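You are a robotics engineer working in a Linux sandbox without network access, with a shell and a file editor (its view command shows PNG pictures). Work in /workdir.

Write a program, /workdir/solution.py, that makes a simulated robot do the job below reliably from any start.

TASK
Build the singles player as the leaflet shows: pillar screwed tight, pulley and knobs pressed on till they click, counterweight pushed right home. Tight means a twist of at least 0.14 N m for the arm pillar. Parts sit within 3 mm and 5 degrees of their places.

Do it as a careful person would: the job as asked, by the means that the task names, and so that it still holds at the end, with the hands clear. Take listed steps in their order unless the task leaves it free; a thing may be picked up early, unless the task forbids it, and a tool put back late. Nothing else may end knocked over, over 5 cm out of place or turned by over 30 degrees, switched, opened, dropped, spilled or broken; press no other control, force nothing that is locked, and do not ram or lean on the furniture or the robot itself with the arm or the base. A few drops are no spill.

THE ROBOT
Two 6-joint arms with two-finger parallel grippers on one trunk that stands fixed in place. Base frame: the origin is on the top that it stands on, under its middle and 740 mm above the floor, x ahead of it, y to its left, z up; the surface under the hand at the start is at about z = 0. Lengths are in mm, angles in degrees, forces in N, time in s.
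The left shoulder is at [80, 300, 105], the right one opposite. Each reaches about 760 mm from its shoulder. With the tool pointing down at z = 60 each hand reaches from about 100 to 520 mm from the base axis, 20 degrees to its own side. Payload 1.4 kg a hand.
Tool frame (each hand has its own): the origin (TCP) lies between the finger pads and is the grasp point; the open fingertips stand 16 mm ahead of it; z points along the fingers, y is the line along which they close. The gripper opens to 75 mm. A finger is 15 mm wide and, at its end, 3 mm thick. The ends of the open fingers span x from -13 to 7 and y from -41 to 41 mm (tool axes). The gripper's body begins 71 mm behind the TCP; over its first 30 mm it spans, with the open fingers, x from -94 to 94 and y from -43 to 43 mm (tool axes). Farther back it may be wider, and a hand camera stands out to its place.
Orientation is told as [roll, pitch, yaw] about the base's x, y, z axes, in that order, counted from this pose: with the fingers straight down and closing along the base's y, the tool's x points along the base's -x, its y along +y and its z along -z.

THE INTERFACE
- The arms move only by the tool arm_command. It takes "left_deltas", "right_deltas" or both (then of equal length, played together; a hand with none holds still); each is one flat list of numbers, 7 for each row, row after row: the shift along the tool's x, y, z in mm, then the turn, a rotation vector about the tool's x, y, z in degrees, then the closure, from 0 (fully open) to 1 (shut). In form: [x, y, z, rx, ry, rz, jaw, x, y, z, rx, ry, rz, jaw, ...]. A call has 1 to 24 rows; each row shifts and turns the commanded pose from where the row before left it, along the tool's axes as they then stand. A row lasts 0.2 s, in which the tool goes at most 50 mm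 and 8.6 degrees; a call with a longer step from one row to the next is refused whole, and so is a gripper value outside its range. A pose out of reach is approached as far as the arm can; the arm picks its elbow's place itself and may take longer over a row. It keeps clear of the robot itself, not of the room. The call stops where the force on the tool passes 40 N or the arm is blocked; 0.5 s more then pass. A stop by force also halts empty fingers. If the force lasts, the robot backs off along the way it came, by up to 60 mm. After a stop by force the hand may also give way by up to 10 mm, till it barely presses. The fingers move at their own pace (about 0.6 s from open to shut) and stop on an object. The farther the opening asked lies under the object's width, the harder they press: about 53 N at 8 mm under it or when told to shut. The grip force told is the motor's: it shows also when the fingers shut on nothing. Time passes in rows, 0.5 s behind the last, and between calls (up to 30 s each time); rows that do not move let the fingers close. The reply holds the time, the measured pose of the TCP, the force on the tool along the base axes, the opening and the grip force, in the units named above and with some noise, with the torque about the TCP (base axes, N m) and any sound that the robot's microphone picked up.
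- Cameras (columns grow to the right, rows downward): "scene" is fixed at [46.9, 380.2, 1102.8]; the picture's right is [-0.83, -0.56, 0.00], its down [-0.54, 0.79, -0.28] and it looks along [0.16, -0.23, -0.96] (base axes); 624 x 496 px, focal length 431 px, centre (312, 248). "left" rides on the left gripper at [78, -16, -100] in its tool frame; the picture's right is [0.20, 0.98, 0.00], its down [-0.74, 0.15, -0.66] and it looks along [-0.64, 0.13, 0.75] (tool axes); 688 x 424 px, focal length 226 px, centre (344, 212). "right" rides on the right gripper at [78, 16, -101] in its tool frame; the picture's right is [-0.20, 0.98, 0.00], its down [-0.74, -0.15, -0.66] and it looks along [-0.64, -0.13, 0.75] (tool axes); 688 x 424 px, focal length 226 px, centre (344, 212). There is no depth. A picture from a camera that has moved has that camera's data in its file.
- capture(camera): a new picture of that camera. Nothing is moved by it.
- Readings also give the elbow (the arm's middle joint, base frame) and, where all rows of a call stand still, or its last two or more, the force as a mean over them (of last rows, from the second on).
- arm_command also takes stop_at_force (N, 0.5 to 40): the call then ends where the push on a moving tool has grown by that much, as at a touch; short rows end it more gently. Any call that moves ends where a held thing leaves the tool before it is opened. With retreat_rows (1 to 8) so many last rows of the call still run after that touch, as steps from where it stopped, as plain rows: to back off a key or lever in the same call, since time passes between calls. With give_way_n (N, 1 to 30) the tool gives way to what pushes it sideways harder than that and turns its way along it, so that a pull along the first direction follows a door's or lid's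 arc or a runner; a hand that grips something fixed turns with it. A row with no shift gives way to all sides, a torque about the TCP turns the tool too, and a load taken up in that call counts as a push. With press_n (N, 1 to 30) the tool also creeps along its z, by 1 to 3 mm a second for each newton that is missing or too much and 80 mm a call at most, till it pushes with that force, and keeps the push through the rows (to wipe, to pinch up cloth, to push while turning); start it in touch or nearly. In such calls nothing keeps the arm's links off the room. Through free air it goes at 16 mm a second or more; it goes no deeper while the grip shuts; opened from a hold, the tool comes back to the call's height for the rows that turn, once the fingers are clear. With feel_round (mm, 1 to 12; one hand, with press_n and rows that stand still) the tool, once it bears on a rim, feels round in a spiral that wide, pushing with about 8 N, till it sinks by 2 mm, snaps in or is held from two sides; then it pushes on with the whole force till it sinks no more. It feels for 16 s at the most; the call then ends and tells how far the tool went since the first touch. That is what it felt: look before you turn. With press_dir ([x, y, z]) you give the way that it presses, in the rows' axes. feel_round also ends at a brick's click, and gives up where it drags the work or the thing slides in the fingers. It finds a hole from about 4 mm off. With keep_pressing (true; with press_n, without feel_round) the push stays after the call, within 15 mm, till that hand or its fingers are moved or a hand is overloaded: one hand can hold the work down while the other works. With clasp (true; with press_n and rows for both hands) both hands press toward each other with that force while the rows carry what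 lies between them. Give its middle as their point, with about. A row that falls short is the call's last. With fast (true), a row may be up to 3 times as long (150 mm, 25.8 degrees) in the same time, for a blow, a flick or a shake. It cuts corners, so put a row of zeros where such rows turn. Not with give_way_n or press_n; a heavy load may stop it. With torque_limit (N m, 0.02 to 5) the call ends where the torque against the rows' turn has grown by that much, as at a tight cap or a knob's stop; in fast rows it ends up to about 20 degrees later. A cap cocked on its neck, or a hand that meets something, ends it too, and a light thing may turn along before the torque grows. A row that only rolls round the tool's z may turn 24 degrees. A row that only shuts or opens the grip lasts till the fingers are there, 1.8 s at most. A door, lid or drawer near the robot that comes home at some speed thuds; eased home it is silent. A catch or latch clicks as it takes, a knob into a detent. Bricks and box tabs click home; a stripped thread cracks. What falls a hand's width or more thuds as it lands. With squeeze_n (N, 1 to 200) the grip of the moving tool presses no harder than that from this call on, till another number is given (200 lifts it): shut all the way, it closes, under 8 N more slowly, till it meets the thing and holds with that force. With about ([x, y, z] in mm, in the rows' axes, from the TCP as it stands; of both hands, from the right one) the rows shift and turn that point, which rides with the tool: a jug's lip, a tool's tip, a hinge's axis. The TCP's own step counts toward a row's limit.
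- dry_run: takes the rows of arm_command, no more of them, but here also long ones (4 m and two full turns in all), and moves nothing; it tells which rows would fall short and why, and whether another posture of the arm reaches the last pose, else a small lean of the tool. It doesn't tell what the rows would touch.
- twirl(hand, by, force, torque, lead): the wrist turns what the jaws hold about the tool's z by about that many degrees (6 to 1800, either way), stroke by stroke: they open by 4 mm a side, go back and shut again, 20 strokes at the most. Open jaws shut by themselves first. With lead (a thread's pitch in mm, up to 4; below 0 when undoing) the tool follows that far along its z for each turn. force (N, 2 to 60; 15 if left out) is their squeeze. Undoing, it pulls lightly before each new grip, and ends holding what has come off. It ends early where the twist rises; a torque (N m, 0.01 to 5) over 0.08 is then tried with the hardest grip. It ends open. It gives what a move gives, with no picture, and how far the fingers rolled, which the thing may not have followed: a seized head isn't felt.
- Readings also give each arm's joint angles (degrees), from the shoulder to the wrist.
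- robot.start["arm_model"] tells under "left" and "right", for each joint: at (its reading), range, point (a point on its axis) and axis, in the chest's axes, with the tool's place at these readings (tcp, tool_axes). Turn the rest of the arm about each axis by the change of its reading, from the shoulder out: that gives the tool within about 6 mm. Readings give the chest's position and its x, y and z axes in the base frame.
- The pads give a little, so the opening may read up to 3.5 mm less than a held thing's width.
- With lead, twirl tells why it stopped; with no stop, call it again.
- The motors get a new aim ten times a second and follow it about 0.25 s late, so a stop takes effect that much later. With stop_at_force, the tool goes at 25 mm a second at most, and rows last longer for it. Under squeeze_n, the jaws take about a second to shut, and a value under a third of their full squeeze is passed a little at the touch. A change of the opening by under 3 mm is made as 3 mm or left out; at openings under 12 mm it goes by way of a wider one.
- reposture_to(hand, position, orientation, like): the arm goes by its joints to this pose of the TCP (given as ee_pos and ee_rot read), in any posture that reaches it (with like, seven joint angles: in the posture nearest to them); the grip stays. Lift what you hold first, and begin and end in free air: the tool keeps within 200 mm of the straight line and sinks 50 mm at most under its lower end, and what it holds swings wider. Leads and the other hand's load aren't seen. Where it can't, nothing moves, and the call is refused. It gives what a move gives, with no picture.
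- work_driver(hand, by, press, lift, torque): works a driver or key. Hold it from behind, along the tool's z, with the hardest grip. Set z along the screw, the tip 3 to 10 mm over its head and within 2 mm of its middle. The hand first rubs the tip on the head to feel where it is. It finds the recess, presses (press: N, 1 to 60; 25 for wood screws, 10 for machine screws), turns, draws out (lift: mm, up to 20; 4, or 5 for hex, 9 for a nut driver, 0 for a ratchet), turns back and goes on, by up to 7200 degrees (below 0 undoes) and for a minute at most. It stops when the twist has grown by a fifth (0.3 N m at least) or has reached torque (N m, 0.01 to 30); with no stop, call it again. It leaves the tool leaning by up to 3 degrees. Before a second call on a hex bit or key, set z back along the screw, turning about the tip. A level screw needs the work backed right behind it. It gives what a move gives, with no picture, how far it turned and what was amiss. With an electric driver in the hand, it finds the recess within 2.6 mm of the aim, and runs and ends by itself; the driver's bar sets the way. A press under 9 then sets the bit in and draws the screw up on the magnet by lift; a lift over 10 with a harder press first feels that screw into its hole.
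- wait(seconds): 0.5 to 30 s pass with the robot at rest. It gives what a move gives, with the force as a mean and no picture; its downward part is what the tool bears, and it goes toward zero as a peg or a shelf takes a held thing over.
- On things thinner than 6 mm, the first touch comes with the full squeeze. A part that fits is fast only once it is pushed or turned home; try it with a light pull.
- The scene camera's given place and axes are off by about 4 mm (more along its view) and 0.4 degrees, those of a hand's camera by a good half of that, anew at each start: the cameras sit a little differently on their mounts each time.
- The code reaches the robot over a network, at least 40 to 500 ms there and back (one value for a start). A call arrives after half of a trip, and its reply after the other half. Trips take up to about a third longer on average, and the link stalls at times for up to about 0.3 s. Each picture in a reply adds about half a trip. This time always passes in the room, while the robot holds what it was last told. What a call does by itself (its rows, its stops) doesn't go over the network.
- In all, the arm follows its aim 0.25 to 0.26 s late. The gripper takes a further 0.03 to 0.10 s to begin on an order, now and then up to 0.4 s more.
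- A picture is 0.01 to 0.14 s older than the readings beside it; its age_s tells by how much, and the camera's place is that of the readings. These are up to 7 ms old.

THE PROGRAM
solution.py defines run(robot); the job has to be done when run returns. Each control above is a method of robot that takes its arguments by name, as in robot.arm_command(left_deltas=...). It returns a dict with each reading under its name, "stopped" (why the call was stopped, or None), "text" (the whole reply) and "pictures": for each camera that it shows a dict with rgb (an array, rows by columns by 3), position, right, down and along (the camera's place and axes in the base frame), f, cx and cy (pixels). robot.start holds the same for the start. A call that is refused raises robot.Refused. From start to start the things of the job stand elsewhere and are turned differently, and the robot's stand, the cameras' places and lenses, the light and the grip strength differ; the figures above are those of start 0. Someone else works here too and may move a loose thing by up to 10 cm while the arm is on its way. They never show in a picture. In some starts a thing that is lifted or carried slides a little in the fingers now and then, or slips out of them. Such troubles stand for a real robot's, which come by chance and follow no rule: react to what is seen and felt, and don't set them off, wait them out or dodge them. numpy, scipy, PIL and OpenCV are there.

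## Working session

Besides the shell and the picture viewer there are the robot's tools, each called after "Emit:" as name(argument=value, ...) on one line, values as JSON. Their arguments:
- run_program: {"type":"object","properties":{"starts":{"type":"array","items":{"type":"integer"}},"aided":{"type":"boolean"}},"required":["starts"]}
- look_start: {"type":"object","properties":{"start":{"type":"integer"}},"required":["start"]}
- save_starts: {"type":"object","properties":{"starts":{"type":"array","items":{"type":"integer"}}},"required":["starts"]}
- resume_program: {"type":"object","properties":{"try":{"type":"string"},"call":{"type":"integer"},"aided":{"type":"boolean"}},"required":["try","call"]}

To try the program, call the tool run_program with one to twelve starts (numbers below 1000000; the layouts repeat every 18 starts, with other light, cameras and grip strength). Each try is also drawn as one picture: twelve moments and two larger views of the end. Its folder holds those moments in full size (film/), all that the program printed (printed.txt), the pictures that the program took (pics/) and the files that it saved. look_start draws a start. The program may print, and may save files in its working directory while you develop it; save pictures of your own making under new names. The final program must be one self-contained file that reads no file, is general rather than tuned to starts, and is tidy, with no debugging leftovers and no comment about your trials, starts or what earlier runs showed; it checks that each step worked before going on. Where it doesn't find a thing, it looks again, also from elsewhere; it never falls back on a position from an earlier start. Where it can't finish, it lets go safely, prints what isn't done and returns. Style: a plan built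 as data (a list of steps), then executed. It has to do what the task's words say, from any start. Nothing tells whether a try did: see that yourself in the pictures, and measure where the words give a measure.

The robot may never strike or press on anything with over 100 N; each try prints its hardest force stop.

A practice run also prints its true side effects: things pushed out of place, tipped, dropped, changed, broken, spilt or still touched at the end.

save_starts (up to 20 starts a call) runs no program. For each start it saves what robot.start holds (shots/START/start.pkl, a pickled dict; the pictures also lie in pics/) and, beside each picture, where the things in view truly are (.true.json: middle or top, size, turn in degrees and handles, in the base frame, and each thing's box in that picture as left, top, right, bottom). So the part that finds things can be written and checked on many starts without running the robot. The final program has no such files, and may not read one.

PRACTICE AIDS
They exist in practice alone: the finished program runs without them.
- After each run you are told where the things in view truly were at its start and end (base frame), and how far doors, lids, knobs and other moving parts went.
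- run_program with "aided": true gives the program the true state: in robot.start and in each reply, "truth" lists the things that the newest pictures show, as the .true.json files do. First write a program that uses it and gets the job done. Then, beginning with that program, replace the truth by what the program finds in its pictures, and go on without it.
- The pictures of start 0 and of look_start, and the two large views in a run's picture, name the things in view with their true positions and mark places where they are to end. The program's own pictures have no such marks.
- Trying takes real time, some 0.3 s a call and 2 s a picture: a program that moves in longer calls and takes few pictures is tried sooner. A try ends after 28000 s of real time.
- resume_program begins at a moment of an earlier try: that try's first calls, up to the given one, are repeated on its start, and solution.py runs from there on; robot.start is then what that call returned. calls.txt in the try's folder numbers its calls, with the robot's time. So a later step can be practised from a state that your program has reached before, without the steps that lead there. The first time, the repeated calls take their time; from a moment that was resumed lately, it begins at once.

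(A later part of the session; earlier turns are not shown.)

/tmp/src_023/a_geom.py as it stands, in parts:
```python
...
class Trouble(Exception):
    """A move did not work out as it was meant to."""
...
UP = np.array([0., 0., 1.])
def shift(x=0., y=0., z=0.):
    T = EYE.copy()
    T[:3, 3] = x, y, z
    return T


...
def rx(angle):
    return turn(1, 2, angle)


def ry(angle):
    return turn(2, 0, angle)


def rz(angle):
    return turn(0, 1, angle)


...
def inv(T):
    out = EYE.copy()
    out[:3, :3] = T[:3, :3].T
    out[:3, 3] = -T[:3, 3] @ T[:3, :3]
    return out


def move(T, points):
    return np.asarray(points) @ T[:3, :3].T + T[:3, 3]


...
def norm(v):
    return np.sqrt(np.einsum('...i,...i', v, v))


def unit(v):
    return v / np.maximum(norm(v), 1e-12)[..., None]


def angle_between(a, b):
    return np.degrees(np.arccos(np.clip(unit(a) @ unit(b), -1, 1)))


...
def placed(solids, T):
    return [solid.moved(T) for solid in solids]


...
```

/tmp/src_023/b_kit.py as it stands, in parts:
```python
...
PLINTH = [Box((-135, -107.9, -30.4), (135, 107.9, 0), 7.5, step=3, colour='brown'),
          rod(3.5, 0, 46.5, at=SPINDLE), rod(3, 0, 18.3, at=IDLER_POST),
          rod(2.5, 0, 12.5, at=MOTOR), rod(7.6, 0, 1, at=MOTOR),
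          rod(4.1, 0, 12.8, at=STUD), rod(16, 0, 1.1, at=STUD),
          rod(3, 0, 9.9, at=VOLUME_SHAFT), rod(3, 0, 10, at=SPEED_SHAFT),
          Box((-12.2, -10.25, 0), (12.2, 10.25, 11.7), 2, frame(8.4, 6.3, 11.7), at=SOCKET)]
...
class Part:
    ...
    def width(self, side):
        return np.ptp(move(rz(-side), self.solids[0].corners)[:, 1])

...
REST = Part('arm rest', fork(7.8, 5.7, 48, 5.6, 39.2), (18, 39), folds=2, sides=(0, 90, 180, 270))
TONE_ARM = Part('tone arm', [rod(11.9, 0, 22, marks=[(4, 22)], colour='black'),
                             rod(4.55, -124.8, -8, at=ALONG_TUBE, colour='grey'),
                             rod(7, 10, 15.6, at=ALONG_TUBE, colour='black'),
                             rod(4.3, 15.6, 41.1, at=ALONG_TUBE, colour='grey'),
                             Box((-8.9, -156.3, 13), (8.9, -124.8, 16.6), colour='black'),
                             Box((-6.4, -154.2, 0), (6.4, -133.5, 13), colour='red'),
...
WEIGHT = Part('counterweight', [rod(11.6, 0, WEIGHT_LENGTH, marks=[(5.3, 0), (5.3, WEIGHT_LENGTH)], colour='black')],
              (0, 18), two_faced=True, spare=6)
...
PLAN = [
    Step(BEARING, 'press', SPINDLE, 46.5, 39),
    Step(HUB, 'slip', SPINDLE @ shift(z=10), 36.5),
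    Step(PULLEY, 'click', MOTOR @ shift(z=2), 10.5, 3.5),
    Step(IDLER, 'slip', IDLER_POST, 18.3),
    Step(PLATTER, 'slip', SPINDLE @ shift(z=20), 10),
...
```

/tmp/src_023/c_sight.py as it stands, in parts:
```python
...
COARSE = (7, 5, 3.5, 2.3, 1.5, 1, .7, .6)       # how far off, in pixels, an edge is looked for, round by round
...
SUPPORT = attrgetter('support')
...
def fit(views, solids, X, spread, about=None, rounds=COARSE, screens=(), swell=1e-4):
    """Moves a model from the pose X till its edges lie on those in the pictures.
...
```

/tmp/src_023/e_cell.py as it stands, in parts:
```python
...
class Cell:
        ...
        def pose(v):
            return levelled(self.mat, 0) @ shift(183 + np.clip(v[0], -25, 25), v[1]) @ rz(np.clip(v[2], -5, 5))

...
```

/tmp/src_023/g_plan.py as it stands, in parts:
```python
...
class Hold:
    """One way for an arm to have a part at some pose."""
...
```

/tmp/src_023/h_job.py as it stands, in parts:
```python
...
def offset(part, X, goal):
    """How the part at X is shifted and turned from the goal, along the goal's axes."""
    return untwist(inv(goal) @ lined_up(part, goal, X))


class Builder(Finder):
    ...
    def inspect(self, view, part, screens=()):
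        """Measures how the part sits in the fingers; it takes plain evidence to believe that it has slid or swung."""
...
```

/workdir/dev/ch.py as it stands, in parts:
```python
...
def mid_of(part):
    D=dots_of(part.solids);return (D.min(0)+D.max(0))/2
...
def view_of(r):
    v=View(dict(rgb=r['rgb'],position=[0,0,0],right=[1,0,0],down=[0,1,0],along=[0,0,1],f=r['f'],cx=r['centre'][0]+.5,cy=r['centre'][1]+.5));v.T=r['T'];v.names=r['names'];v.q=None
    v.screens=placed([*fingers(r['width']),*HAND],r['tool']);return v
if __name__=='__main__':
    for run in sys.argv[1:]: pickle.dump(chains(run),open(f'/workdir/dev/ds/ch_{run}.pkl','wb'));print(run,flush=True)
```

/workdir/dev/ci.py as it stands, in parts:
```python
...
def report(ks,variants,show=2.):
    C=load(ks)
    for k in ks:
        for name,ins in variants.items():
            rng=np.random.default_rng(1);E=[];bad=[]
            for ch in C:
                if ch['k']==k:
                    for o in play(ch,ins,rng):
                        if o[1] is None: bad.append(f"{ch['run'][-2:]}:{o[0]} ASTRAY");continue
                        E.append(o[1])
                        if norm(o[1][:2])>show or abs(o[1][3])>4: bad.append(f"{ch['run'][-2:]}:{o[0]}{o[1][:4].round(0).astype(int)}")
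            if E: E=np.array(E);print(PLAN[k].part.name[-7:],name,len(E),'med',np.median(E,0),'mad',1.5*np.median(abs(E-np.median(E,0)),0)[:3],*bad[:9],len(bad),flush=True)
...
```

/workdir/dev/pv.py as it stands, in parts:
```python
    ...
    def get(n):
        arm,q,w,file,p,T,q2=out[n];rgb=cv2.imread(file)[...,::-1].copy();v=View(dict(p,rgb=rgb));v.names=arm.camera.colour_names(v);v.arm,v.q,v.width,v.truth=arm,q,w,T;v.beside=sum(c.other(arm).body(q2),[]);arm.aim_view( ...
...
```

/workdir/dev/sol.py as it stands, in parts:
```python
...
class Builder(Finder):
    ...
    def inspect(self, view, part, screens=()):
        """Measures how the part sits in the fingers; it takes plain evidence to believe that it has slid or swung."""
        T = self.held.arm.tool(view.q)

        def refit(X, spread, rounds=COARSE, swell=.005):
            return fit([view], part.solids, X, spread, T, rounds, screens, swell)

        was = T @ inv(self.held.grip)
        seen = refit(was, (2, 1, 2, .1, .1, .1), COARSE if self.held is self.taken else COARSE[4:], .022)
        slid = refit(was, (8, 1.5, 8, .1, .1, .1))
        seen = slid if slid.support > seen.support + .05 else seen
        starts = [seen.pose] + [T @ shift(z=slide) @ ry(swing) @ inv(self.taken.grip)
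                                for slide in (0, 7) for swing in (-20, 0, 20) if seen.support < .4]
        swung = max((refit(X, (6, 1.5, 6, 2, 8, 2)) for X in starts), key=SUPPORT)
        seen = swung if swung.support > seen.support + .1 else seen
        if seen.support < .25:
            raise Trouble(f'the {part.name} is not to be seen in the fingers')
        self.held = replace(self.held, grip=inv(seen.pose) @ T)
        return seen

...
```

```bash
cd /workdir && export OMP_NUM_THREADS=1 OPENBLAS_NUM_THREADS=1 && cat > dev/cj.py <<'EOF'
from ch import *
import glob
def load(k):
    for f in sorted(glob.glob('/workdir/dev/ds/ch_02[23]*.pkl')):
        for c in pickle.load(open(f,'rb')):
            if c['k']==k: yield c
def truth_pose(r,part):
    t=r['t'];R=rz(t['yaw'])
    if part is WEIGHT: R=R@rx(-90)
    X=r['G']@shift(*t['centre'])@R@shift(*-mid_of(part))
    if part is TONE_ARM and X[:3,0]@r['plinth'][:3,0]<0: X=r['G']@shift(*t['centre'])@R@rz(180)@shift(*-mid_of(part))
    return X
def play(ch,inspect,rng):
    step=PLAN[ch['k']];part=step.part;first=next(r for r in ch['rows'] if r['both'])
    if first['t']['tilt']%90>3 and first['t']['tilt']<87 or first['t']['tilt']>100: return []
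    X=truth_pose(first,part);T=first['tool']
    X=T@shift(*rng.normal(size=3)*(1,.3,1))@inv(T)@X@rz(rng.uniform(-10,10)*(part is TONE_ARM))
    class A:
        def tool(s,q=None): return s.T
    b=Builder.__new__(Builder);arm=A();b.taken=b.held=Hold(arm,X,inv(X)@T,part.width(0),0);out=[]
    for r in ch['rows']:
        arm.T=r['tool'];v=view_of(r)
        scr=placed(PLINTH,r['P'])+[s for st in PLAN[:ch['k']] for s in placed(st.part.solids,r['P']@st.seat)] if r['both'] else ()
        b.plinth=r.get('P',first['P'])
        try: f=inspect(b,v,part,scr)
        except Trouble as e: out.append((r['n'],None));continue
        if r['both'] and r['sup']>.55:
            e=move(f.pose,mid_of(part))-move(r['G'],r['t']['centre']);fx=unit(arm.T[:3,0]*(1,1,0));fy=np.cross(UP,fx)
            tilt=angle_between(f.pose[:3,2],r['G'][:3,2]);tilt=min(tilt,180-tilt)
            yaw=offset(part,f.pose,truth_pose(r,part))[5] if part in (TONE_ARM,REST) else 0
            out.append((r['n'],np.array([e@fx,e@fy,e[2],tilt-r['t']['tilt'],yaw,f.support])))
    return out
def report(ks,variants,show=2.5):
    for k in ks:
        res={n:([],[]) for n in variants}
        for i,ch in enumerate(load(k)):
            for name,ins in variants.items():
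                E,bad=res[name]
                for o in play(ch,ins,np.random.default_rng(i)):
                    if o[1] is None: bad.append(f"{ch['run'][-2:]}:{o[0]} ASTRAY");continue
                    E.append(o[1])
                    if norm(o[1][:2])>show or abs(o[1][3])>4 or abs(o[1][4])>2.5: bad.append(f"{ch['run'][-2:]}:{o[0]}{o[1][:5].round(0).astype(int)}")
        for name,(E,bad) in res.items():
            if E: E=np.array(E);print(PLAN[k].part.name[-7:],name,len(E),'med',np.median(E,0),'mad',1.5*np.median(abs(E-np.median(E,0)),0)[:5],*bad[:7],len(bad),flush=True)
def new(self, view, part, screens=()):
    T = self.held.arm.tool(view.q)
    def refit(X, spread, about=T, rounds=COARSE, swell=.005):
        return fit([view], part.solids, X, spread, about, rounds, screens, swell)
    def better(old, new, by):
        return new if new.support * min(1, 1.1 * new.count / max(old.count, 1)) > old.support + by else old
    was = T @ inv(self.held.grip)
    seen = refit(was, (2, 1, 2, .1, .1, .1), T, COARSE if self.held is self.taken else COARSE[4:], .022)
    if part is TONE_ARM:
        for yaw in (0, -7, 7):
            seen = better(seen, refit(was @ rz(yaw), (1.5, 1.5, 1.5, 1, 1, 4), was), .01)
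    seen = better(seen, refit(seen.pose if part is TONE_ARM else was, (8, 1.5, 8, .1, .1, .1)), .05)
    starts = [seen.pose] + [T @ shift(z=slide) @ ry(swing) @ inv(self.taken.grip)
                            for slide in (0, 7) for swing in (-20, 0, 20) if seen.support < .4]
    seen = better(seen, max((refit(X, (6, 1.5, 6, 2, 8, 2)) for X in starts), key=SUPPORT), .1)
    if seen.support < .25:
        raise Trouble(f'the {part.name} is not to be seen in the fingers')
    self.held = replace(self.held, grip=inv(seen.pose) @ T)
    return seen
if __name__=='__main__':
    report(list(map(int,sys.argv[1:])),{'old':Builder.inspect,'new':new})
EOF
cd dev && (timeout 570 python3 cj.py 8 7 5 3 9 > /tmp/o1 2>&1 & timeout 570 python3 cj.py 10 11 2 6 0 1 4 > /tmp/o2 2>&1; wait); cat /tmp/o1 /tmp/o2 | cut -c1-330
```

```text
one arm old 34 med [ 0.16 -0.1   0.43  0.08 -0.36  0.72] mad [1.38 2.29 1.13 1.47 1.89] 46:1355[ 15  -4  25   4 -10] 46:1358[ -7 -15  70  24  -9] 51:754[ 2 -8 -1 -1 -8] 51:758[ 2 -7 -1  0 -8] 54:458[ 5 -3  4 -3 -5] 54:463[ 5 -4  4 -2 -6] 54:476[ 5 -3  3 -1 -6] 25
one arm new 34 med [ 0.15  0.34  0.19 -0.06 -0.08  0.8 ] mad [0.5  0.5  0.7  0.85 0.68] 46:1355[  3 -12  76  21  -9] 46:1358[  0 -16  72  21  -9] 58:1570 ASTRAY 58:1573 ASTRAY 58:1575 ASTRAY 58:1605 ASTRAY 58:1607 ASTRAY 12
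rm rest old 43 med [-0.53 -0.07 -0.45  0.03  0.01  0.72] mad [1.1  0.48 0.71 0.49 0.08] 46:545[-10   0  -4  22  -2] 46:550[-12   0   0 -23  -2] 59:1714 ASTRAY 61:555 ASTRAY 62:566 ASTRAY 62:612[-2 -2 -1  1  1] 62:622[-2 -3 -2  1  1] 10
rm rest new 43 med [-0.53 -0.07 -0.44  0.03  0.01  0.72] mad [1.1  0.48 0.64 0.49 0.08] 46:545[-10   0  -4  22  -2] 46:550[-12   0   0 -23  -2] 59:1714 ASTRAY 61:555 ASTRAY 62:566 ASTRAY 62:612[-2 -2 -1  1  1] 62:622[-2 -3 -2  1  1] 10
adapter old 43 med [-0.13  0.06  0.22  0.    0.    0.81] mad [0.78 0.49 0.47 0.46 0.  ] 57:1013 ASTRAY 57:1134 ASTRAY 57:1155 ASTRAY 57:1172 ASTRAY 57:1219 ASTRAY 5
adapter new 43 med [-0.13  0.06  0.22  0.    0.    0.81] mad [0.78 0.49 0.47 0.46 0.  ] 57:891 ASTRAY 57:899 ASTRAY 57:946 ASTRAY 57:968 ASTRAY 57:1013 ASTRAY 57:1134 ASTRAY 57:1155 ASTRAY 10
r wheel old 34 med [-0.15 -0.19 -0.36  0.08  0.    0.81] mad [0.29 0.7  0.52 0.38 0.  ] 75:578 ASTRAY 75:581 ASTRAY 75:584 ASTRAY 3
r wheel new 34 med [-0.15 -0.19 -0.36  0.08  0.    0.81] mad [0.29 0.7  0.52 0.38 0.  ] 57:252 ASTRAY 75:578 ASTRAY 75:581 ASTRAY 75:584 ASTRAY 4
rweight old 39 med [-0.38  0.47  0.06 -0.02  0.    0.75] mad [0.62 0.52 0.54 0.48 0.  ] 0
rweight new 39 med [-0.38  0.47  0.06 -0.02  0.    0.75] mad [0.62 0.52 0.54 0.48 0.  ] 0
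me knob old 34 med [ 0.47 -0.02  0.15 -0.74  0.    0.75] mad [0.76 0.43 0.58 0.45 0.  ] 0
me knob new 34 med [ 0.47 -0.02  0.15 -0.74  0.    0.75] mad [0.76 0.43 0.58 0.45 0.  ] 0
ed knob old 31 med [-0.08 -0.16  0.19 -0.02  0.    0.76] mad [0.84 0.81 0.65 0.8  0.  ] 50:637[-2  2  1  0  0] 50:657[-2  1  0  0  0] 2
ed knob new 31 med [-0.08 -0.16  0.19 -0.02  0.    0.76] mad [0.84 0.81 0.65 0.8  0.  ] 50:637[-2  2  1  0  0] 50:657[-2  1  0  0  0] 2
 pulley old 44 med [-0.38 -0.31 -0.36  0.02  0.    0.79] mad [0.8  0.68 0.45 0.54 0.  ] 57:222 ASTRAY 75:511 ASTRAY 75:514 ASTRAY 75:523 ASTRAY 4
 pulley new 44 med [-0.38 -0.31 -0.36  0.02  0.    0.79] mad [0.8  0.68 0.45 0.54 0.  ] 57:222 ASTRAY 75:511 ASTRAY 75:514 ASTRAY 75:523 ASTRAY 4
 pillar old 42 med [-0.2   0.06 -0.36 -0.63  0.    0.77] mad [0.66 0.75 1.   1.28 0.  ] 58:1497[  6   0 -18 -67   0] 58:1504[ -3   1 -24 -67   0] 59:1622[-4  2 -3  3  0] 59:1626[-5  2 -3  2  0] 61:523 ASTRAY 61:525[ 48   5 -66 -71   0] 61:532[ 48  -2 -69 -72   0] 15
 pillar new 42 med [-0.2   0.06 -0.36 -0.63  0.    0.77] mad [0.66 0.75 1.   1.28 0.  ] 58:1497[  6   0 -18 -67   0] 58:1504[ -3   1 -24 -67   0] 59:1622[-4  2 -3  3  0] 59:1626[-5  2 -3  2  0] 61:523 ASTRAY 61:525[ 48   5 -66 -71   0] 61:532[ 48  -2 -69 -72   0] 15
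bearing old 40 med [ 0.49 -0.25  0.28  0.01  0.    0.77] mad [0.65 0.41 0.64 0.56 0.  ] 75:250 ASTRAY 75:254 ASTRAY 75:258 ASTRAY 3
bearing new 40 med [ 0.49 -0.25  0.28  0.01  0.    0.77] mad [0.65 0.41 0.64 0.56 0.  ] 75:250 ASTRAY 75:254 ASTRAY 75:258 ASTRAY 3
ter hub old 37 med [ 0.06 -0.03  0.47  0.04  0.    0.69] mad [0.46 0.41 0.61 0.7  0.  ] 57:161 ASTRAY 75:289 ASTRAY 75:295[-7 -4 -2  0  0] 3
ter hub new 37 med [ 0.06 -0.03  0.47  0.04  0.    0.69] mad [0.46 0.41 0.61 0.7  0.  ] 57:161 ASTRAY 75:289 ASTRAY 75:295[-7 -4 -2  0  0] 3
platter old 12 med [-0.28 -0.02 -0.04 -0.07  0.    0.78] mad [0.55 0.35 0.37 0.6  0.  ] 75:613[-3 10 18 16  0] 75:616[-4  7  5 16  0] 2
platter new 12 med [-0.28 -0.02 -0.04 -0.07  0.    0.78] mad [0.55 0.35 0.37 0.6  0.  ] 75:613[-3 10 18 16  0] 75:616[-4  7  5 16  0] 2
```

```bash
cd /workdir; cat build.sh; wc -l src/*; cat src/a_geom.py src/b_kit.py
```

```text
#!/bin/bash
# usage: build.sh [dev add-on files]
cd /workdir; cat src/[a-z]_*.py > dev/sol.py; cat dev/sol.py "$@" > solution.py; cat dev/sol.py dev/hook.py > dev/solh.py; python3 -m py_compile solution.py; wc -l dev/sol.py
   275 src/a_geom.py
   141 src/b_kit.py
   204 src/c_sight.py
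   309 src/d_arm.py
   300 src/e_cell.py
   229 src/f_find.py
   228 src/g_plan.py
   414 src/h_job.py
  2100 total
"""Builds the singles player from its kit, with two soft arms that work by sight and feel.

The arms first calibrate themselves on the plinth and the mat and find the parts by fitting
models to their pictures. Then they work through PLAN, one part after the other.
Lengths are in mm and angles in degrees; a pose is a 4 x 4 matrix.
"""
import copy
import itertools
import re
from collections import namedtuple
from contextlib import suppress
from dataclasses import dataclass, replace
from operator import attrgetter

import cv2
import numpy as np
from scipy.optimize import least_squares, linprog
from scipy.spatial import ConvexHull
from scipy.spatial.transform import Rotation


class Trouble(Exception):
    """A move did not work out as it was meant to."""


class Adrift(Trouble):
    """The plinth has been moved."""


class Astray(Trouble):
    """A part is not where, or not as, it was thought to be."""


# ---------------------------------------------------------------- poses and solids

EYE = np.eye(4)
UP = np.array([0., 0., 1.])


def shift(x=0., y=0., z=0.):
    T = EYE.copy()
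    T[:3, 3] = x, y, z
    return T


def turn(i, j, angle):
    T = EYE.copy()
    T[i, i] = T[j, j] = np.cos(np.radians(angle))
    T[j, i] = np.sin(np.radians(angle))
    T[i, j] = -T[j, i]
    return T


def rx(angle):
    return turn(1, 2, angle)


def ry(angle):
    return turn(2, 0, angle)


def rz(angle):
    return turn(0, 1, angle)


def twist(v):
    """The pose that a shift and a rotation vector make."""
    T = shift(*v[:3])
    T[:3, :3] = cv2.Rodrigues(np.radians(np.asarray(v[3:], float)))[0]
    return T


def untwist(T):
    w = np.array([T[2, 1] - T[1, 2], T[0, 2] - T[2, 0], T[1, 0] - T[0, 1]]) / 2
    sine = norm(w)
    angle = np.degrees(np.arctan2(sine, (np.trace(T) - 2) / 2))
    return np.r_[T[:3, 3], w * angle / max(sine, 1e-12)]


def inv(T):
    out = EYE.copy()
    out[:3, :3] = T[:3, :3].T
    out[:3, 3] = -T[:3, 3] @ T[:3, :3]
    return out


def move(T, points):
    return np.asarray(points) @ T[:3, :3].T + T[:3, 3]


def unmove(T, points):
    return (points - T[:3, 3]) @ T[:3, :3]


def norm(v):
    return np.sqrt(np.einsum('...i,...i', v, v))


def unit(v):
    return v / np.maximum(norm(v), 1e-12)[..., None]


def angle_between(a, b):
    return np.degrees(np.arccos(np.clip(unit(a) @ unit(b), -1, 1)))


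def heading(v):
    return np.degrees(np.arctan2(v[1], v[0]))


def levelled(X, z):
    """The pose X set upright at height z."""
    return shift(X[0, 3], X[1, 3], z) @ rz(heading(X[:, 0]))


def untilted(X):
    """The turn of X, with its steepest axis set plumb."""
    steepest = X[:3, np.argmax(abs(X[2, :3]))]
    axis = np.cross(steepest * np.sign(steepest[2]), UP)
    return twist(np.r_[0, 0, 0, unit(axis) * np.degrees(np.arcsin(norm(axis)))]) @ shift(*-X[:3, 3]) @ X


def dotted(lines, step):
    """Points along straight lines, and the lines' direction at each."""
    points, ways = [np.zeros((0, 3))], [np.zeros((0, 3))]
    for a, b in lines:
        a, b = np.asarray(a, float), np.asarray(b, float)
        n = max(1, int(norm(b - a) / step))
        points.append(a + (np.arange(n)[:, None] + .5) / n * (b - a))
        ways.append(np.tile(unit(b - a), (n, 1)))
    return np.vstack(points), np.vstack(ways)


def loop(corners):
    return list(zip(corners, corners[1:] + corners[:1]))


def circle(radius, z, n):
    a = np.arange(n) * 2 * np.pi / n
    return np.c_[radius * np.cos(a), radius * np.sin(a), z + 0 * a]


class Solid:
    """A convex body, or a ring if it has a bore along its own z; `at` places it, and `lines` show on it."""

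    def __init__(self, corners, at=EYE, bore=0., colour=None, lines=(), step=1.2):
        corners = np.asarray(corners, float)
        hull = ConvexHull(corners)
        self.at, self.bore, self.colour = at, bore, colour
        self.corners = corners[hull.vertices]
        self.planes = hull.equations[np.unique(hull.equations.round(3), axis=0, return_index=True)[1]]
        self.middle = (corners.min(0) + corners.max(0)) / 2
        self.centre, self.radius = move(at, self.middle), norm(corners - self.middle).max()
        creases = [corners[np.delete(face, k)] for i, face in enumerate(hull.simplices)
                   for k, j in enumerate(hull.neighbors[i])
                   if i < j and hull.equations[i, :3] @ hull.equations[j, :3] < .999]
        self.dots = np.vstack([self.corners, dotted(creases, max(3.5, self.radius / 12))[0]])
        self.rims = dotted(lines, step)

    def moved(self, T):
        other = copy.copy(self)
        other.at, other.centre = T @ self.at, move(T, self.centre)
        return other

    def gap(self, points):
        """How far each point lies outside, at least."""
        p = unmove(self.at, points)
        gaps = (p @ self.planes[:, :3].T + self.planes[:, 3]).max(-1)
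        return np.maximum(gaps, self.bore - norm(p[..., :2])) if self.bore else gaps

    def hides(self, eye, points, grow=0.):
        """Which points this body screens from the eye."""
        eye = unmove(self.at, eye)
        rays = unmove(self.at, points) - eye
        far = norm(rays)
        rays /= far[:, None]
        to = self.middle - eye
        near = np.flatnonzero(to @ to - (rays @ to) ** 2 < (self.radius + grow) ** 2)
        hidden = np.zeros(len(points), bool)
        if len(near):
            rays = rays[near]
            slope = rays @ self.planes[:, :3].T
            meet = (grow - .05 - self.planes[:, :3] @ eye - self.planes[:, 3]) / (slope + 1e-12)
            enter = np.where(slope < 0, meet, 0).max(1)
            leave = np.minimum(np.where(slope >= 0, meet, 1e9).min(1), far[near] - .3)
            widest = np.maximum(*(norm((eye + rays * t[:, None])[:, :2]) for t in (enter, leave)))
            hidden[near] = (enter < leave) & (widest >= self.bore - grow)
        return hidden

    def limbs(self, eye):
        """The lines of the outline that depend on where it is seen from."""
        return []

    def edges(self, eye):
        points, ways = dotted(self.limbs(unmove(self.at, eye)), 1.2)
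        return (move(self.at, np.vstack([self.rims[0], points])),
                np.vstack([self.rims[1], ways]) @ self.at[:3, :3].T)


class Lathe(Solid):
    """A turned body, given by (radius, z) pairs; marks are further circles that show."""

    def __init__(self, profile, marks=(), **more):
        widest = max(r for r, _ in profile)
        sides = 12 if widest < 5 else 24 if widest < 50 else 48
        super().__init__(np.vstack([circle(r, z, sides) for r, z in profile]), **more)
        self.profile = profile
        rims = np.vstack([circle(r, z, int(14 + 24 * np.sqrt(max(r - 2, 0)))) for r, z in [*profile, *marks]])
        self.rims = rims, unit(np.cross(UP, rims))
        if self.bore:
            self.dots = np.vstack([self.dots, *(circle(self.bore, z, 48) for _, z in profile)])

    def limbs(self, eye):
        lines = []
        for (r0, z0), (r1, z1) in zip(self.profile, self.profile[1:]):
            cosine = (r0 + (r1 - r0) * (eye[2] - z0) / (z1 - z0)) / max(norm(eye[:2]), 1e-6)
            if abs(cosine) < 1 and z1 - z0 > 2.5:
                for side in (1, -1):
                    T = rz(heading(eye) + side * np.degrees(np.arccos(cosine)))
                    lines.append(move(T, [(r0, 0, z0), (r1, 0, z1)]))
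        return lines


class Box(Solid):
    """A box whose upright edges may be rounded; marks are further lines that show."""

    def __init__(self, low, high, rounded=0., marks=(), **more):
        (x0, y0, z0), (x1, y1, z1) = low, high
        self.rounded, self.span = rounded, (z0, z1)
        self.posts = np.array([(x1, y1), (x0, y1), (x0, y0), (x1, y0)]) - rounded * np.array(
            [(1, 1), (-1, 1), (-1, -1), (1, -1)])
        ring = [post + rounded * np.array([np.cos(a), np.sin(a)]) for i, post in enumerate(self.posts)
                for a in (i + np.linspace(0, 1, 4 if rounded else 1)) * np.pi / 2]
        lines = [line for z in self.span for line in loop([(*p, z) for p in ring])]
        uprights = [] if rounded else [((*p, z0), (*p, z1)) for p in ring]
        super().__init__([(*p, z) for p in ring for z in self.span], lines=[*lines, *uprights, *marks], **more)

    def limbs(self, eye):
        lines = []
        for (i, post), side in itertools.product(enumerate(self.posts if self.rounded else []), (1, -1)):
            away = eye[:2] - post
            a = np.radians(heading(away)) + side * np.arccos(min(1, self.rounded / norm(away)))
            if (a - i * np.pi / 2) % (2 * np.pi) < np.pi / 2:
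                lines.append([(*(post + self.rounded * np.array([np.cos(a), np.sin(a)])), z) for z in self.span])
        return lines


def placed(solids, T):
    return [solid.moved(T) for solid in solids]


def dots_of(solids):
    return np.vstack([move(solid.at, solid.dots) for solid in solids])


class Obstacles:
    """Solids that stand on the table, gathered for quick questions about the room between them."""

    def __init__(self, solids):
        self.solids = solids
        self.centres = np.array([s.centre for s in solids])
        self.radii = np.array([s.radius for s in solids])
        self.dots = [move(s.at, s.dots) for s in solids]

    def room(self, movers, enough, hopeless=0.):
        """The least gap to the moving solids; it counts no further than `enough`."""
        least = enough
        for mover in movers:
            dots = move(mover.at, mover.dots)
            for i in np.flatnonzero(mover.gap(self.centres) - self.radii < least):
                if self.solids[i].gap(mover.centre) - mover.radius < least:
                    least = min(least, self.solids[i].gap(dots).min(), mover.gap(self.dots[i]).min())
                    if least < hopeless:
                        return least
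        return least


# ---------------------------------------------------------------- the kit and the leaflet's steps

MAT_TOP, CRADLE_BED, PLINTH_TOP = 8., 11., 46.
TABLE_END = 600.    # how far the table reaches to either side of the mat's middle
SPINDLE, IDLER_POST, MOTOR = shift(-38.1, 5.1), shift(-68.8, 36), shift(-87.2, 54.4)
STUD, SOCKET = shift(100.3, 58.3), shift(100.4, -32)
VOLUME_SHAFT, SPEED_SHAFT = shift(45, -84.1), shift(-112.2, -86.3)


def rod(radius, z0, z1, **more):
    return Lathe([(radius, z0), (radius, z1)], **more)


def ring(radius, bore, height, **more):
    return rod(radius, 0, height, bore=bore, marks=[(bore, 0), (bore, height)], **more)


def frame(x, y, z):
    return loop([(x, y, z), (-x, y, z), (-x, -y, z), (x, -y, z)])


def fork(x, y, top, gap, floor):
    """A black bar with a slot across its top."""
    outline = [(x, 0), (x, top), (gap, top), (gap, floor), (-gap, floor), (-gap, top), (-x, top), (-x, 0)]
    front, back = ([(a, side, z) for a, z in outline] for side in (y, -y))
    blocks = ((-x, x), (0, floor), [*loop(front), *loop(back), *zip(front, back)]), *(
        ((side * gap, side * x), (floor, top), []) for side in (1, -1))
    return [Solid(list(itertools.product(xs, (-y, y), zs)), lines=lines, colour='black') for xs, zs, lines in blocks]


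PLINTH = [Box((-135, -107.9, -30.4), (135, 107.9, 0), 7.5, step=3, colour='brown'),
          rod(3.5, 0, 46.5, at=SPINDLE), rod(3, 0, 18.3, at=IDLER_POST),
          rod(2.5, 0, 12.5, at=MOTOR), rod(7.6, 0, 1, at=MOTOR),
          rod(4.1, 0, 12.8, at=STUD), rod(16, 0, 1.1, at=STUD),
          rod(3, 0, 9.9, at=VOLUME_SHAFT), rod(3, 0, 10, at=SPEED_SHAFT),
          Box((-12.2, -10.25, 0), (12.2, 10.25, 11.7), 2, frame(8.4, 6.3, 11.7), at=SOCKET)]
MAT = [Box((-155, -410, -8), (155, 410, 0), 20, step=6, colour='blue')]
CRADLE = [Box((-14, -15, 0), (14, 15, 6), at=shift(y=-275))]
LEAFLET = [Solid([(x, y, z) for x, z in ((0, 0), (135, 265), (193, 0)) for y in (-210, 210)], colour='white')]
TABLE = Box((-70, -900, -40), (900, 900, 0), step=100)
MAST = [rod(49, 0, 45), rod(38, 45, 115), Solid(np.vstack([circle(24, 100, 8), circle(30, 650, 8) - (190, 0, 0)]))]
FOOT_PLATES = [Box((6, y - 114, 0), (103, y + 114, 12), step=100) for y in (300, -300)]


@dataclass(eq=False)
class Part:
    """A loose part. Its own frame has z along its bore or post, and its foot at z = 0."""
    name: str
    solids: list            # the fingers take the first of them
    band: tuple             # the stretch of z where they may take it
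    folds: int = 0          # how many ways round it fits; 0 for any
    sides: tuple = ()       # if it is not round: the turns about z from which it can be taken
    two_faced: bool = False  # the same either way up
    spare: float = 1.7      # how far the fingertips stay above its underside

    def width(self, side):
        return np.ptp(move(rz(-side), self.solids[0].corners)[:, 1])

    def lowest(self, X):
        return min(move(X @ solid.at, solid.corners)[:, 2].min() for solid in self.solids)

    def middle(self, X):
        return move(X, self.solids[0].middle)

    def yaws(self, attitude, step):
        """The turns about the upright, so far apart, that make a difference to the part in that attitude."""
        if abs(attitude[2, 2]) < .5:
            return range(0, 180 if self.two_faced else 360, step)
        return range(0, 360 // self.folds if self.folds else 1, step)

    def attitudes(self):
        """The ways in which it may come to rest, upright first."""
        ways = [EYE, ry(90)] + [ry(180)] * (not self.two_faced) + [ry(-90), rx(90)] * bool(self.folds)
        extents = [np.ptp(dots_of(placed(self.solids, way)), axis=0) for way in ways]
        return [way for way, size in zip(ways, extents) if way is EYE or size[2] < 2 * size.min()]


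ALONG_TUBE = shift(0, 0, 12) @ rx(-90)
PIVOT_TO_WEIGHT, WEIGHT_LENGTH = 27., 18.3      # the first from the pivot's front to the seated weight's
BEARING = Part('brass bearing', [Lathe([(13.45, 0), (13.9, .45), (13.9, 9.55), (13.45, 10)], [(3.9, 0), (3.9, 10)],
                                       colour='yellow')], (0, 10), two_faced=True)
HUB = Part('platter hub', [rod(26, 0, 10, marks=[(4, 0)], colour='black'),
                           Lathe([(15.1, 10), (15.1, 18.5), (13.6, 20)], [(3.7, 20)], colour='black')], (0, 10))
PULLEY = Part('motor pulley', [Lathe([(8, 0), (8, 14.85), (7.25, 16)], [(3.3, 0)], colour='yellow')], (0, 16))
IDLER = Part('idler wheel', [rod(17, 0, 17.2, marks=[(3.8, 0), (3.8, 17.2)], colour='orange')], (0, 17),
             two_faced=True)
PLATTER = Part('spoked platter', [ring(24.9, 15.7, 10, colour='grey'), ring(86, 64.6, 10, colour='grey'),
                                  *(Box((24, -7.5, 1), (64.6, 7.5, 9), step=2.5, at=rz(a), colour='grey')
                                    for a in (45, 135, 225, 315))],
               (0, 10), folds=4, sides=(0, 90, 180, 270), two_faced=True)
ADAPTER = Part('singles adapter', [Lathe([(18.5, 0), (18.5, 9.9), (15.1, 14.4)], [(3.7, 14.4), (3.7, 0)],
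                                         colour='yellow')], (0, 10))
PILLAR = Part('arm pillar', [Lathe([(13.2, 0), (13.2, 29), (12.2, 30)], [(4.5, 0)], colour='grey'),
                             Lathe([(3, 30), (3, 52.7), (1.8, 54)], colour='grey')], (6, 30))
REST = Part('arm rest', fork(7.8, 5.7, 48, 5.6, 39.2), (18, 39), folds=2, sides=(0, 90, 180, 270))
TONE_ARM = Part('tone arm', [rod(11.9, 0, 22, marks=[(4, 22)], colour='black'),
                             rod(4.55, -124.8, -8, at=ALONG_TUBE, colour='grey'),
                             rod(7, 10, 15.6, at=ALONG_TUBE, colour='black'),
                             rod(4.3, 15.6, 41.1, at=ALONG_TUBE, colour='grey'),
                             Box((-8.9, -156.3, 13), (8.9, -124.8, 16.6), colour='black'),
                             Box((-6.4, -154.2, 0), (6.4, -133.5, 13), colour='red'),
                             Box((8.9, -146.4, 14.6), (21.1, -141.7, 15.8), colour='black')],
                (0, 22), folds=1, sides=(90, 270, 65, 115, 245, 295))
WEIGHT = Part('counterweight', [rod(11.6, 0, WEIGHT_LENGTH, marks=[(5.3, 0), (5.3, WEIGHT_LENGTH)], colour='black')],
              (0, 18), two_faced=True, spare=6)
VOLUME_KNOB = Part('volume knob', [Lathe([(14.25, 0), (14.25, 16.8), (13.05, 18)], [(4, 0)], colour='cream')],
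                   (2.5, 18))
SPEED_KNOB = Part('speed knob', [Lathe([(10.25, 0), (10.25, 16.8), (9, 18)], [(4, 0)], colour='red')], (2.5, 18))


@dataclass(eq=False)
class Step:
    part: Part
    how: str            # 'slip' on, 'press' on, 'click' on, 'screw' on, or 'squeeze' on from behind
    seat: np.ndarray    # where it ends, in the plinth's frame
    travel: float       # how far it slides along its own z from the first touch to its seat
    stiff: float = 0.   # the last stretch of that way, which takes more than a light push

    @property
    def force(self):
        """The most that it may take to push the part to its seat."""
        return 30 if self.how in ('press', 'click') else 12


PLAN = [
    Step(BEARING, 'press', SPINDLE, 46.5, 39),
    Step(HUB, 'slip', SPINDLE @ shift(z=10), 36.5),
    Step(PULLEY, 'click', MOTOR @ shift(z=2), 10.5, 3.5),
    Step(IDLER, 'slip', IDLER_POST, 18.3),
    Step(PLATTER, 'slip', SPINDLE @ shift(z=20), 10),
    Step(ADAPTER, 'slip', SPINDLE @ shift(z=30), 16.5),
    Step(PILLAR, 'screw', STUD @ shift(z=2), 10.8, 4.2),
    Step(REST, 'slip', SOCKET, 11.7),
    Step(TONE_ARM, 'slip', STUD @ shift(z=32), 24),
    Step(WEIGHT, 'squeeze', STUD @ shift(z=32) @ ALONG_TUBE @ shift(z=15.6), 25.7, 19),
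    Step(VOLUME_KNOB, 'click', VOLUME_SHAFT @ shift(z=1), 9, 2.5),
    Step(SPEED_KNOB, 'click', SPEED_SHAFT @ shift(z=1), 9, 2.5),
]
PARTS = [step.part for step in PLAN]
```

```bash
cd /workdir; cat src/g_plan.py
```

```text
# ---------------------------------------------------------------- planning grips and the way of a part to its seat

SLACK = 11.         # how much wider than a part the fingers stand as they come and go
SNUG = .55          # the share of that, and of the other clearances, that has to do in a tight spot
HOVER = 42.         # how far above its grip the hand stops to look at a part
STANDOFF = 11.5     # how far short of the first touch it stops to look at a seat
AFAR = (0, 90, 75, 90, 0)       # a posture, but for its azimuth, with the hand well away from the robot
STEEPEST = np.cos(np.radians(54))
ACROSS = ry(-90)                # turns the tool to point at a part's axis from its x side
COST = attrgetter('cost')
Approach = namedtuple('Approach', 'way reach force')    # from where and how far the hand comes, and how hard it pushes
FROM_ABOVE = Approach(UP, HOVER, 0)


def bite(part, lean):
    """The tool's pose on a part, leaning so from its axis: as deep as what lies under the part allows."""
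    low, high = part.band
    for height, depth in itertools.product((.5, .6, .7, .8), np.arange(5, 14.1, .5)):
        G = shift(z=low + (high - low) * (height if abs(lean) < 90 else 1 - height)) @ ry(lean + 180) @ shift(z=-depth)
        tips = move(G, FINGER)
        if ((abs(lean) > 60 or tips[:, 2].min() > low + 1.7) and (abs(lean) < 120 or tips[:, 2].max() < high - 1.7)
                and (not 35 < abs(lean) < 145 or (-np.sign(lean) * tips[:, 0]).max() < part.width(0) / 2 - part.spare)):
            return G
    return None


def squared(part, X):
    """The pose of a round part, turned about its axis so that its y is level."""
    return X if part.folds or abs(X[2, 2]) > .9999 else X @ rz(heading(X[2, :2]))


@dataclass
class Hold:
    """One way for an arm to have a part at some pose."""
    arm: Arm
    pose: np.ndarray    # the part's
    grip: np.ndarray    # the tool's, in the part's frame
    width: float
    cost: float
    ease: float = 1.    # the share of the usual clearances that it has

    @property
    def tool(self):
        return self.pose @ self.grip

    @property
    def opening(self):
        return min(OPEN, self.width + SLACK * self.ease)


class Planner:
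    """Finds the next carry for a step: to the seat if that can be done, else to where the part can be taken anew."""

    def __init__(self, cell, step, shunned=()):
        self.cell, self.step, self.part, self.shunned = cell, step, step.part, shunned
        self.obstacles = {arm: cell.obstacles(arm, self.part, parked=True) for arm in cell.arms}
        bites = ((lean, bite(self.part, lean)) for lean in np.arange(-172.5, 180.1, 7.5))
        self.bites = {lean: G for lean, G in bites if G is not None}
        self.known, self.questions = {}, 0

    def fits(self, hold, approach):
        """Whether the hand is clear there and on its approach."""
        arm, own, others = hold.arm, Obstacles(placed(self.part.solids, hold.pose)), self.obstacles[hold.arm]
        postures = []
        for back in (0, approach.reach, approach.reach / 2):
            q = arm.solve(shift(*approach.way * back) @ hold.tool, 2.5 if back == 0 else 1.5)
            if q is None:
                return False
            hand, links = arm.body(q, hold.opening)
            for obstacles, movers, gap in ((others, hand[:2], 1), (own, hand, 2), (others, hand[2:], 5),
                                           (others, links[1:], 8), (Obstacles(links[:2]), hand, 2 - LEEWAY)):
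                gap = min(gap, gap * hold.ease)
                if obstacles.room(movers, gap, gap) < gap:
                    return False
            postures.append(q)
        there, above, between = postures
        last = [above, between, there, there + arm.strain_for(-approach.way * approach.force, there)]
        if (last[-1] < LOW).any() or (last[-1] > HIGH).any():
            return False
        if not any(arm.cramped(q) for q in last):
            return True
        stations = [arm.q, np.r_[arm.q[0], AFAR], np.r_[above[0], AFAR], raised(arm, above, 60)]
        self.questions += 1
        return self.questions < 250 and arm.allows(
            [*(q for a, b in zip(stations, stations[1:]) for q in np.linspace(a, b, 5)[1:]), *last], len(last))

    def awkwardness(self, arm, T):
        """What speaks against that pose of the tool: joints near their limits, a lean, an earlier failure there."""
        q = arm.solve(T, 2.5) if norm(T[:2, 3] - (60, 300 * arm.side)) < 680 else None
        if q is None:
            return np.inf
        return ((1, 1, 3, 1, 1, 1) @ np.exp(-np.minimum(q - LOW, HIGH - q) / 7) + 2 * abs(T[2, 1]) + 2 * (T[2, 0] + .15) ** 2
                + sum(3 for bad in self.shunned if norm(untwist(inv(bad) @ T)) < 25))

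    def grips(self, leans, ease):
        """The ways to take the part, each as its kind, the tool's pose, the width and a cost."""
        part, length = self.part, self.part.band[1]
        for side in part.sides or range(0, 360, 15):
            for lean in leans or self.bites:
                grip = rz(side) @ self.bites[lean] @ shift(z=4 * (ease - 1))
                yield (lean, side * bool(part.folds)), grip, part.width(side), 0
            for flip in (90, -90) * (len(part.solids) == 1 and not leans):
                yield ('by its ends', flip), rz(side) @ shift(11.5, 0, length / 2) @ ACROSS @ rz(flip), length, 3

    def holds(self, poses, approach=FROM_ABOVE, leans=None, ease=1.):
        """The best hold of each kind on the part, for any of the poses (each comes with a cost)."""
        kinds = {}
        for (X, extra), (kind, grip, width, cost) in itertools.product(poses, self.grips(leans, ease)):
            T = X @ grip
            for arm in self.cell.arms * bool(T[2, 2] < -STEEPEST and abs(T[2, 1]) < .6):
                hold = Hold(arm, X, grip, width, extra + cost + self.awkwardness(arm, T), ease)
                if np.isfinite(hold.cost):
                    kinds.setdefault((arm.name, kind), []).append(hold)
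        best = {kind: next((hold for hold in sorted(holds, key=COST) if self.fits(hold, approach)), None)
                for kind, holds in kinds.items()}
        return {kind: hold for kind, hold in best.items() if hold}

    def seatings(self):
        step, seat = self.step, self.cell.plinth @ self.step.seat
        poses = [(seat @ rz(360 * k / self.part.folds), 0) for k in range(self.part.folds)] or [(seat, 0)]
        for force, ease in itertools.product((step.force + 5, 0), (1, SNUG)):
            holds = self.holds(poses, Approach(seat[:3, 2], step.travel + STANDOFF, force), ease=ease)
            if holds:
                return holds
        raise Trouble(f'no hand can get at the seat of the {self.part.name}')

    def strokes(self):
        """The holds, 10 degrees apart, of the longest clockwise stroke round the part in its seat."""
        seat, width, best = self.cell.plinth @ self.step.seat, self.part.width(0), (-1e9, [])
        for arm, lean in itertools.product(self.cell.arms, np.arange(-45, 46, 7.5)):
            holds = [Hold(arm, seat, rz(-side) @ self.bites[lean], width, 0) for side in range(0, 360, 10)]
            fitting = [arm.solve(hold.tool, 5) is not None and self.fits(hold, Approach(UP, 24, 3)) for hold in holds]
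            for first in np.flatnonzero(fitting):
                n = next(n for n in range(12) if n == 11 or not fitting[(first + n) % 36])
                stroke = (holds * 2)[first:first + n]
                swing = abs(np.diff([arm.solve(hold.tool) for hold in stroke], axis=0)).sum(0)
                best = max(best, (n - abs(lean) / 10 - swing[:5].sum() / 100, stroke), key=lambda pair: pair[0])
        if len(best[1]) < 3:
            raise Trouble(f'no hand has room to turn the {self.part.name}')
        return best[1]

    def pinch(self, short):
        """A hold over the tube, one finger behind the weight, which is so far short, and one before the pivot."""
        X, holds = self.cell.plinth @ self.step.seat @ shift(z=short), []
        between = shift(21.3, 0, (WEIGHT_LENGTH - PIVOT_TO_WEIGHT - short) / 2) @ ACROSS
        for arm, side, flip in itertools.product(self.cell.arms, range(0, 360, 10), (90, -90)):
            grip = rz(side) @ between @ rz(flip) @ shift(-1.7)
            T = X @ grip
            if T[2, 2] < -.78:
                holds.append(Hold(arm, X, grip, OPEN, self.awkwardness(arm, T) + 8 * (1 + T[2, 2])))
        for ease, hold in itertools.product((1, SNUG), sorted(holds, key=COST)):
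            if np.isfinite(hold.cost) and self.fits(replace(hold, ease=ease), Approach(UP, 30, 0)):
                return hold
        raise Trouble(f'no hand has room to push the {self.part.name} home')

    def takings(self, X):
        key = X.tobytes()
            self.known[key] = self.holds([(squared(self.part, X), 0)])

    def puttings(self, X):
        """Like takings; a round part may also be let go a little short of upright."""
        holds = dict(self.takings(X))
        if X[2, 2] > .99 and not self.part.folds:
            leans = [lean for lean in self.bites if 40 < abs(lean) < 70]
            poses = [(X @ rz(yaw) @ ry(tilt), 1 + tilt / 8) for yaw in range(0, 360, 45) for tilt in (8, 16)]
            poses = [(shift(z=self.part.lowest(X) - self.part.lowest(Y)) @ Y, cost) for Y, cost in poses]
            holds = {**self.holds(poses, leans=leans), **holds}
        return holds

    def rests(self, start, attitude, any_turn=False):
        """Free places to put the part down in that attitude, the handiest first."""
        cell, part = self.cell, self.part
        feet = np.array([(60, 300), (60, -300)])
        near = [feet[np.argmin(norm(feet - X[:2, 3]))] for X in (start, cell.plinth @ self.step.seat)]
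        spots = np.array(list(itertools.product(range(100, 460, 30), range(-600, 601, 30))), float)
        spots = spots[abs(spots[:, 1] - cell.mat[1, 3]) < TABLE_END - 60]
        awkward = sum(np.square((norm(spots - foot) - 320) / 60) for foot in near) + norm(spots - start[:2, 3]) / 200
        things, used = Obstacles(cell.things(part)), []
        yaws = range(0, 360, 45) if any_turn or attitude[2, 2] < .5 or part.folds else (0,)
        for spot in spots[np.argsort(awkward)]:
            if len(used) < 10 and all(norm(spot - other) > 50 for other in used):
                poses = [cell.laid(part, rz(yaw) @ attitude, spot) for yaw in yaws]
                poses = [X for X in poses if cell.off_edge(part, X, 10) and things.room(placed(part.solids, X), 28) >= 28]
                used += [spot] * bool(poses)
                yield from poses

    @staticmethod
    def match(takings, puttings):
        kinds = [kind for kind in takings if kind in puttings]
        return min(((takings[k], puttings[k]) for k in kinds), key=lambda p: p[0].cost + p[1].cost, default=None)

    def next_carry(self, X):
        """The holds at which to take the part and to let it go, and whether that is in its seat."""
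        seatings, takings = self.seatings(), self.takings(X) or self.holds([(squared(self.part, X), 0)], ease=SNUG)
        if not takings:
            raise Astray(f'no hand can get at the {self.part.name}')
        direct = self.match(takings, seatings)
        if direct:
            return *direct, True
        good = []
        for Y in self.rests(X, ACROSS if self.step.how == 'squeeze' else EYE):
            if self.match(self.takings(Y), seatings):
                good.append(self.takings(Y) if self.match(takings, self.takings(Y)) else self.puttings(Y))
                carry = self.match(takings, good[-1])
                if carry:
                    return *carry, False
        fallback = None
        for Y in self.rests(X, ACROSS if X[2, 2] < .5 else EYE):
            carry = self.match(takings, self.takings(Y))
            fallback = fallback or carry
            if carry and any(self.match(self.takings(Y), onward) for onward in good):
                return *carry, False
        if not fallback:
            raise Astray(f'there is no way to bring the {self.part.name} to its seat')
        return *fallback, False

    def way_out(self, taken):
        """Where to put the part in hand down: where it was taken, if it lay well there."""
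        if self.cell.lies_low(self.part, taken.pose):
            return taken
        for Y in self.rests(taken.pose, untilted(taken.pose), any_turn=True):
            if self.fits(replace(taken, pose=Y), FROM_ABOVE):
                return replace(taken, pose=Y)
        raise Trouble(f'there is no room to put the {self.part.name} down')
```

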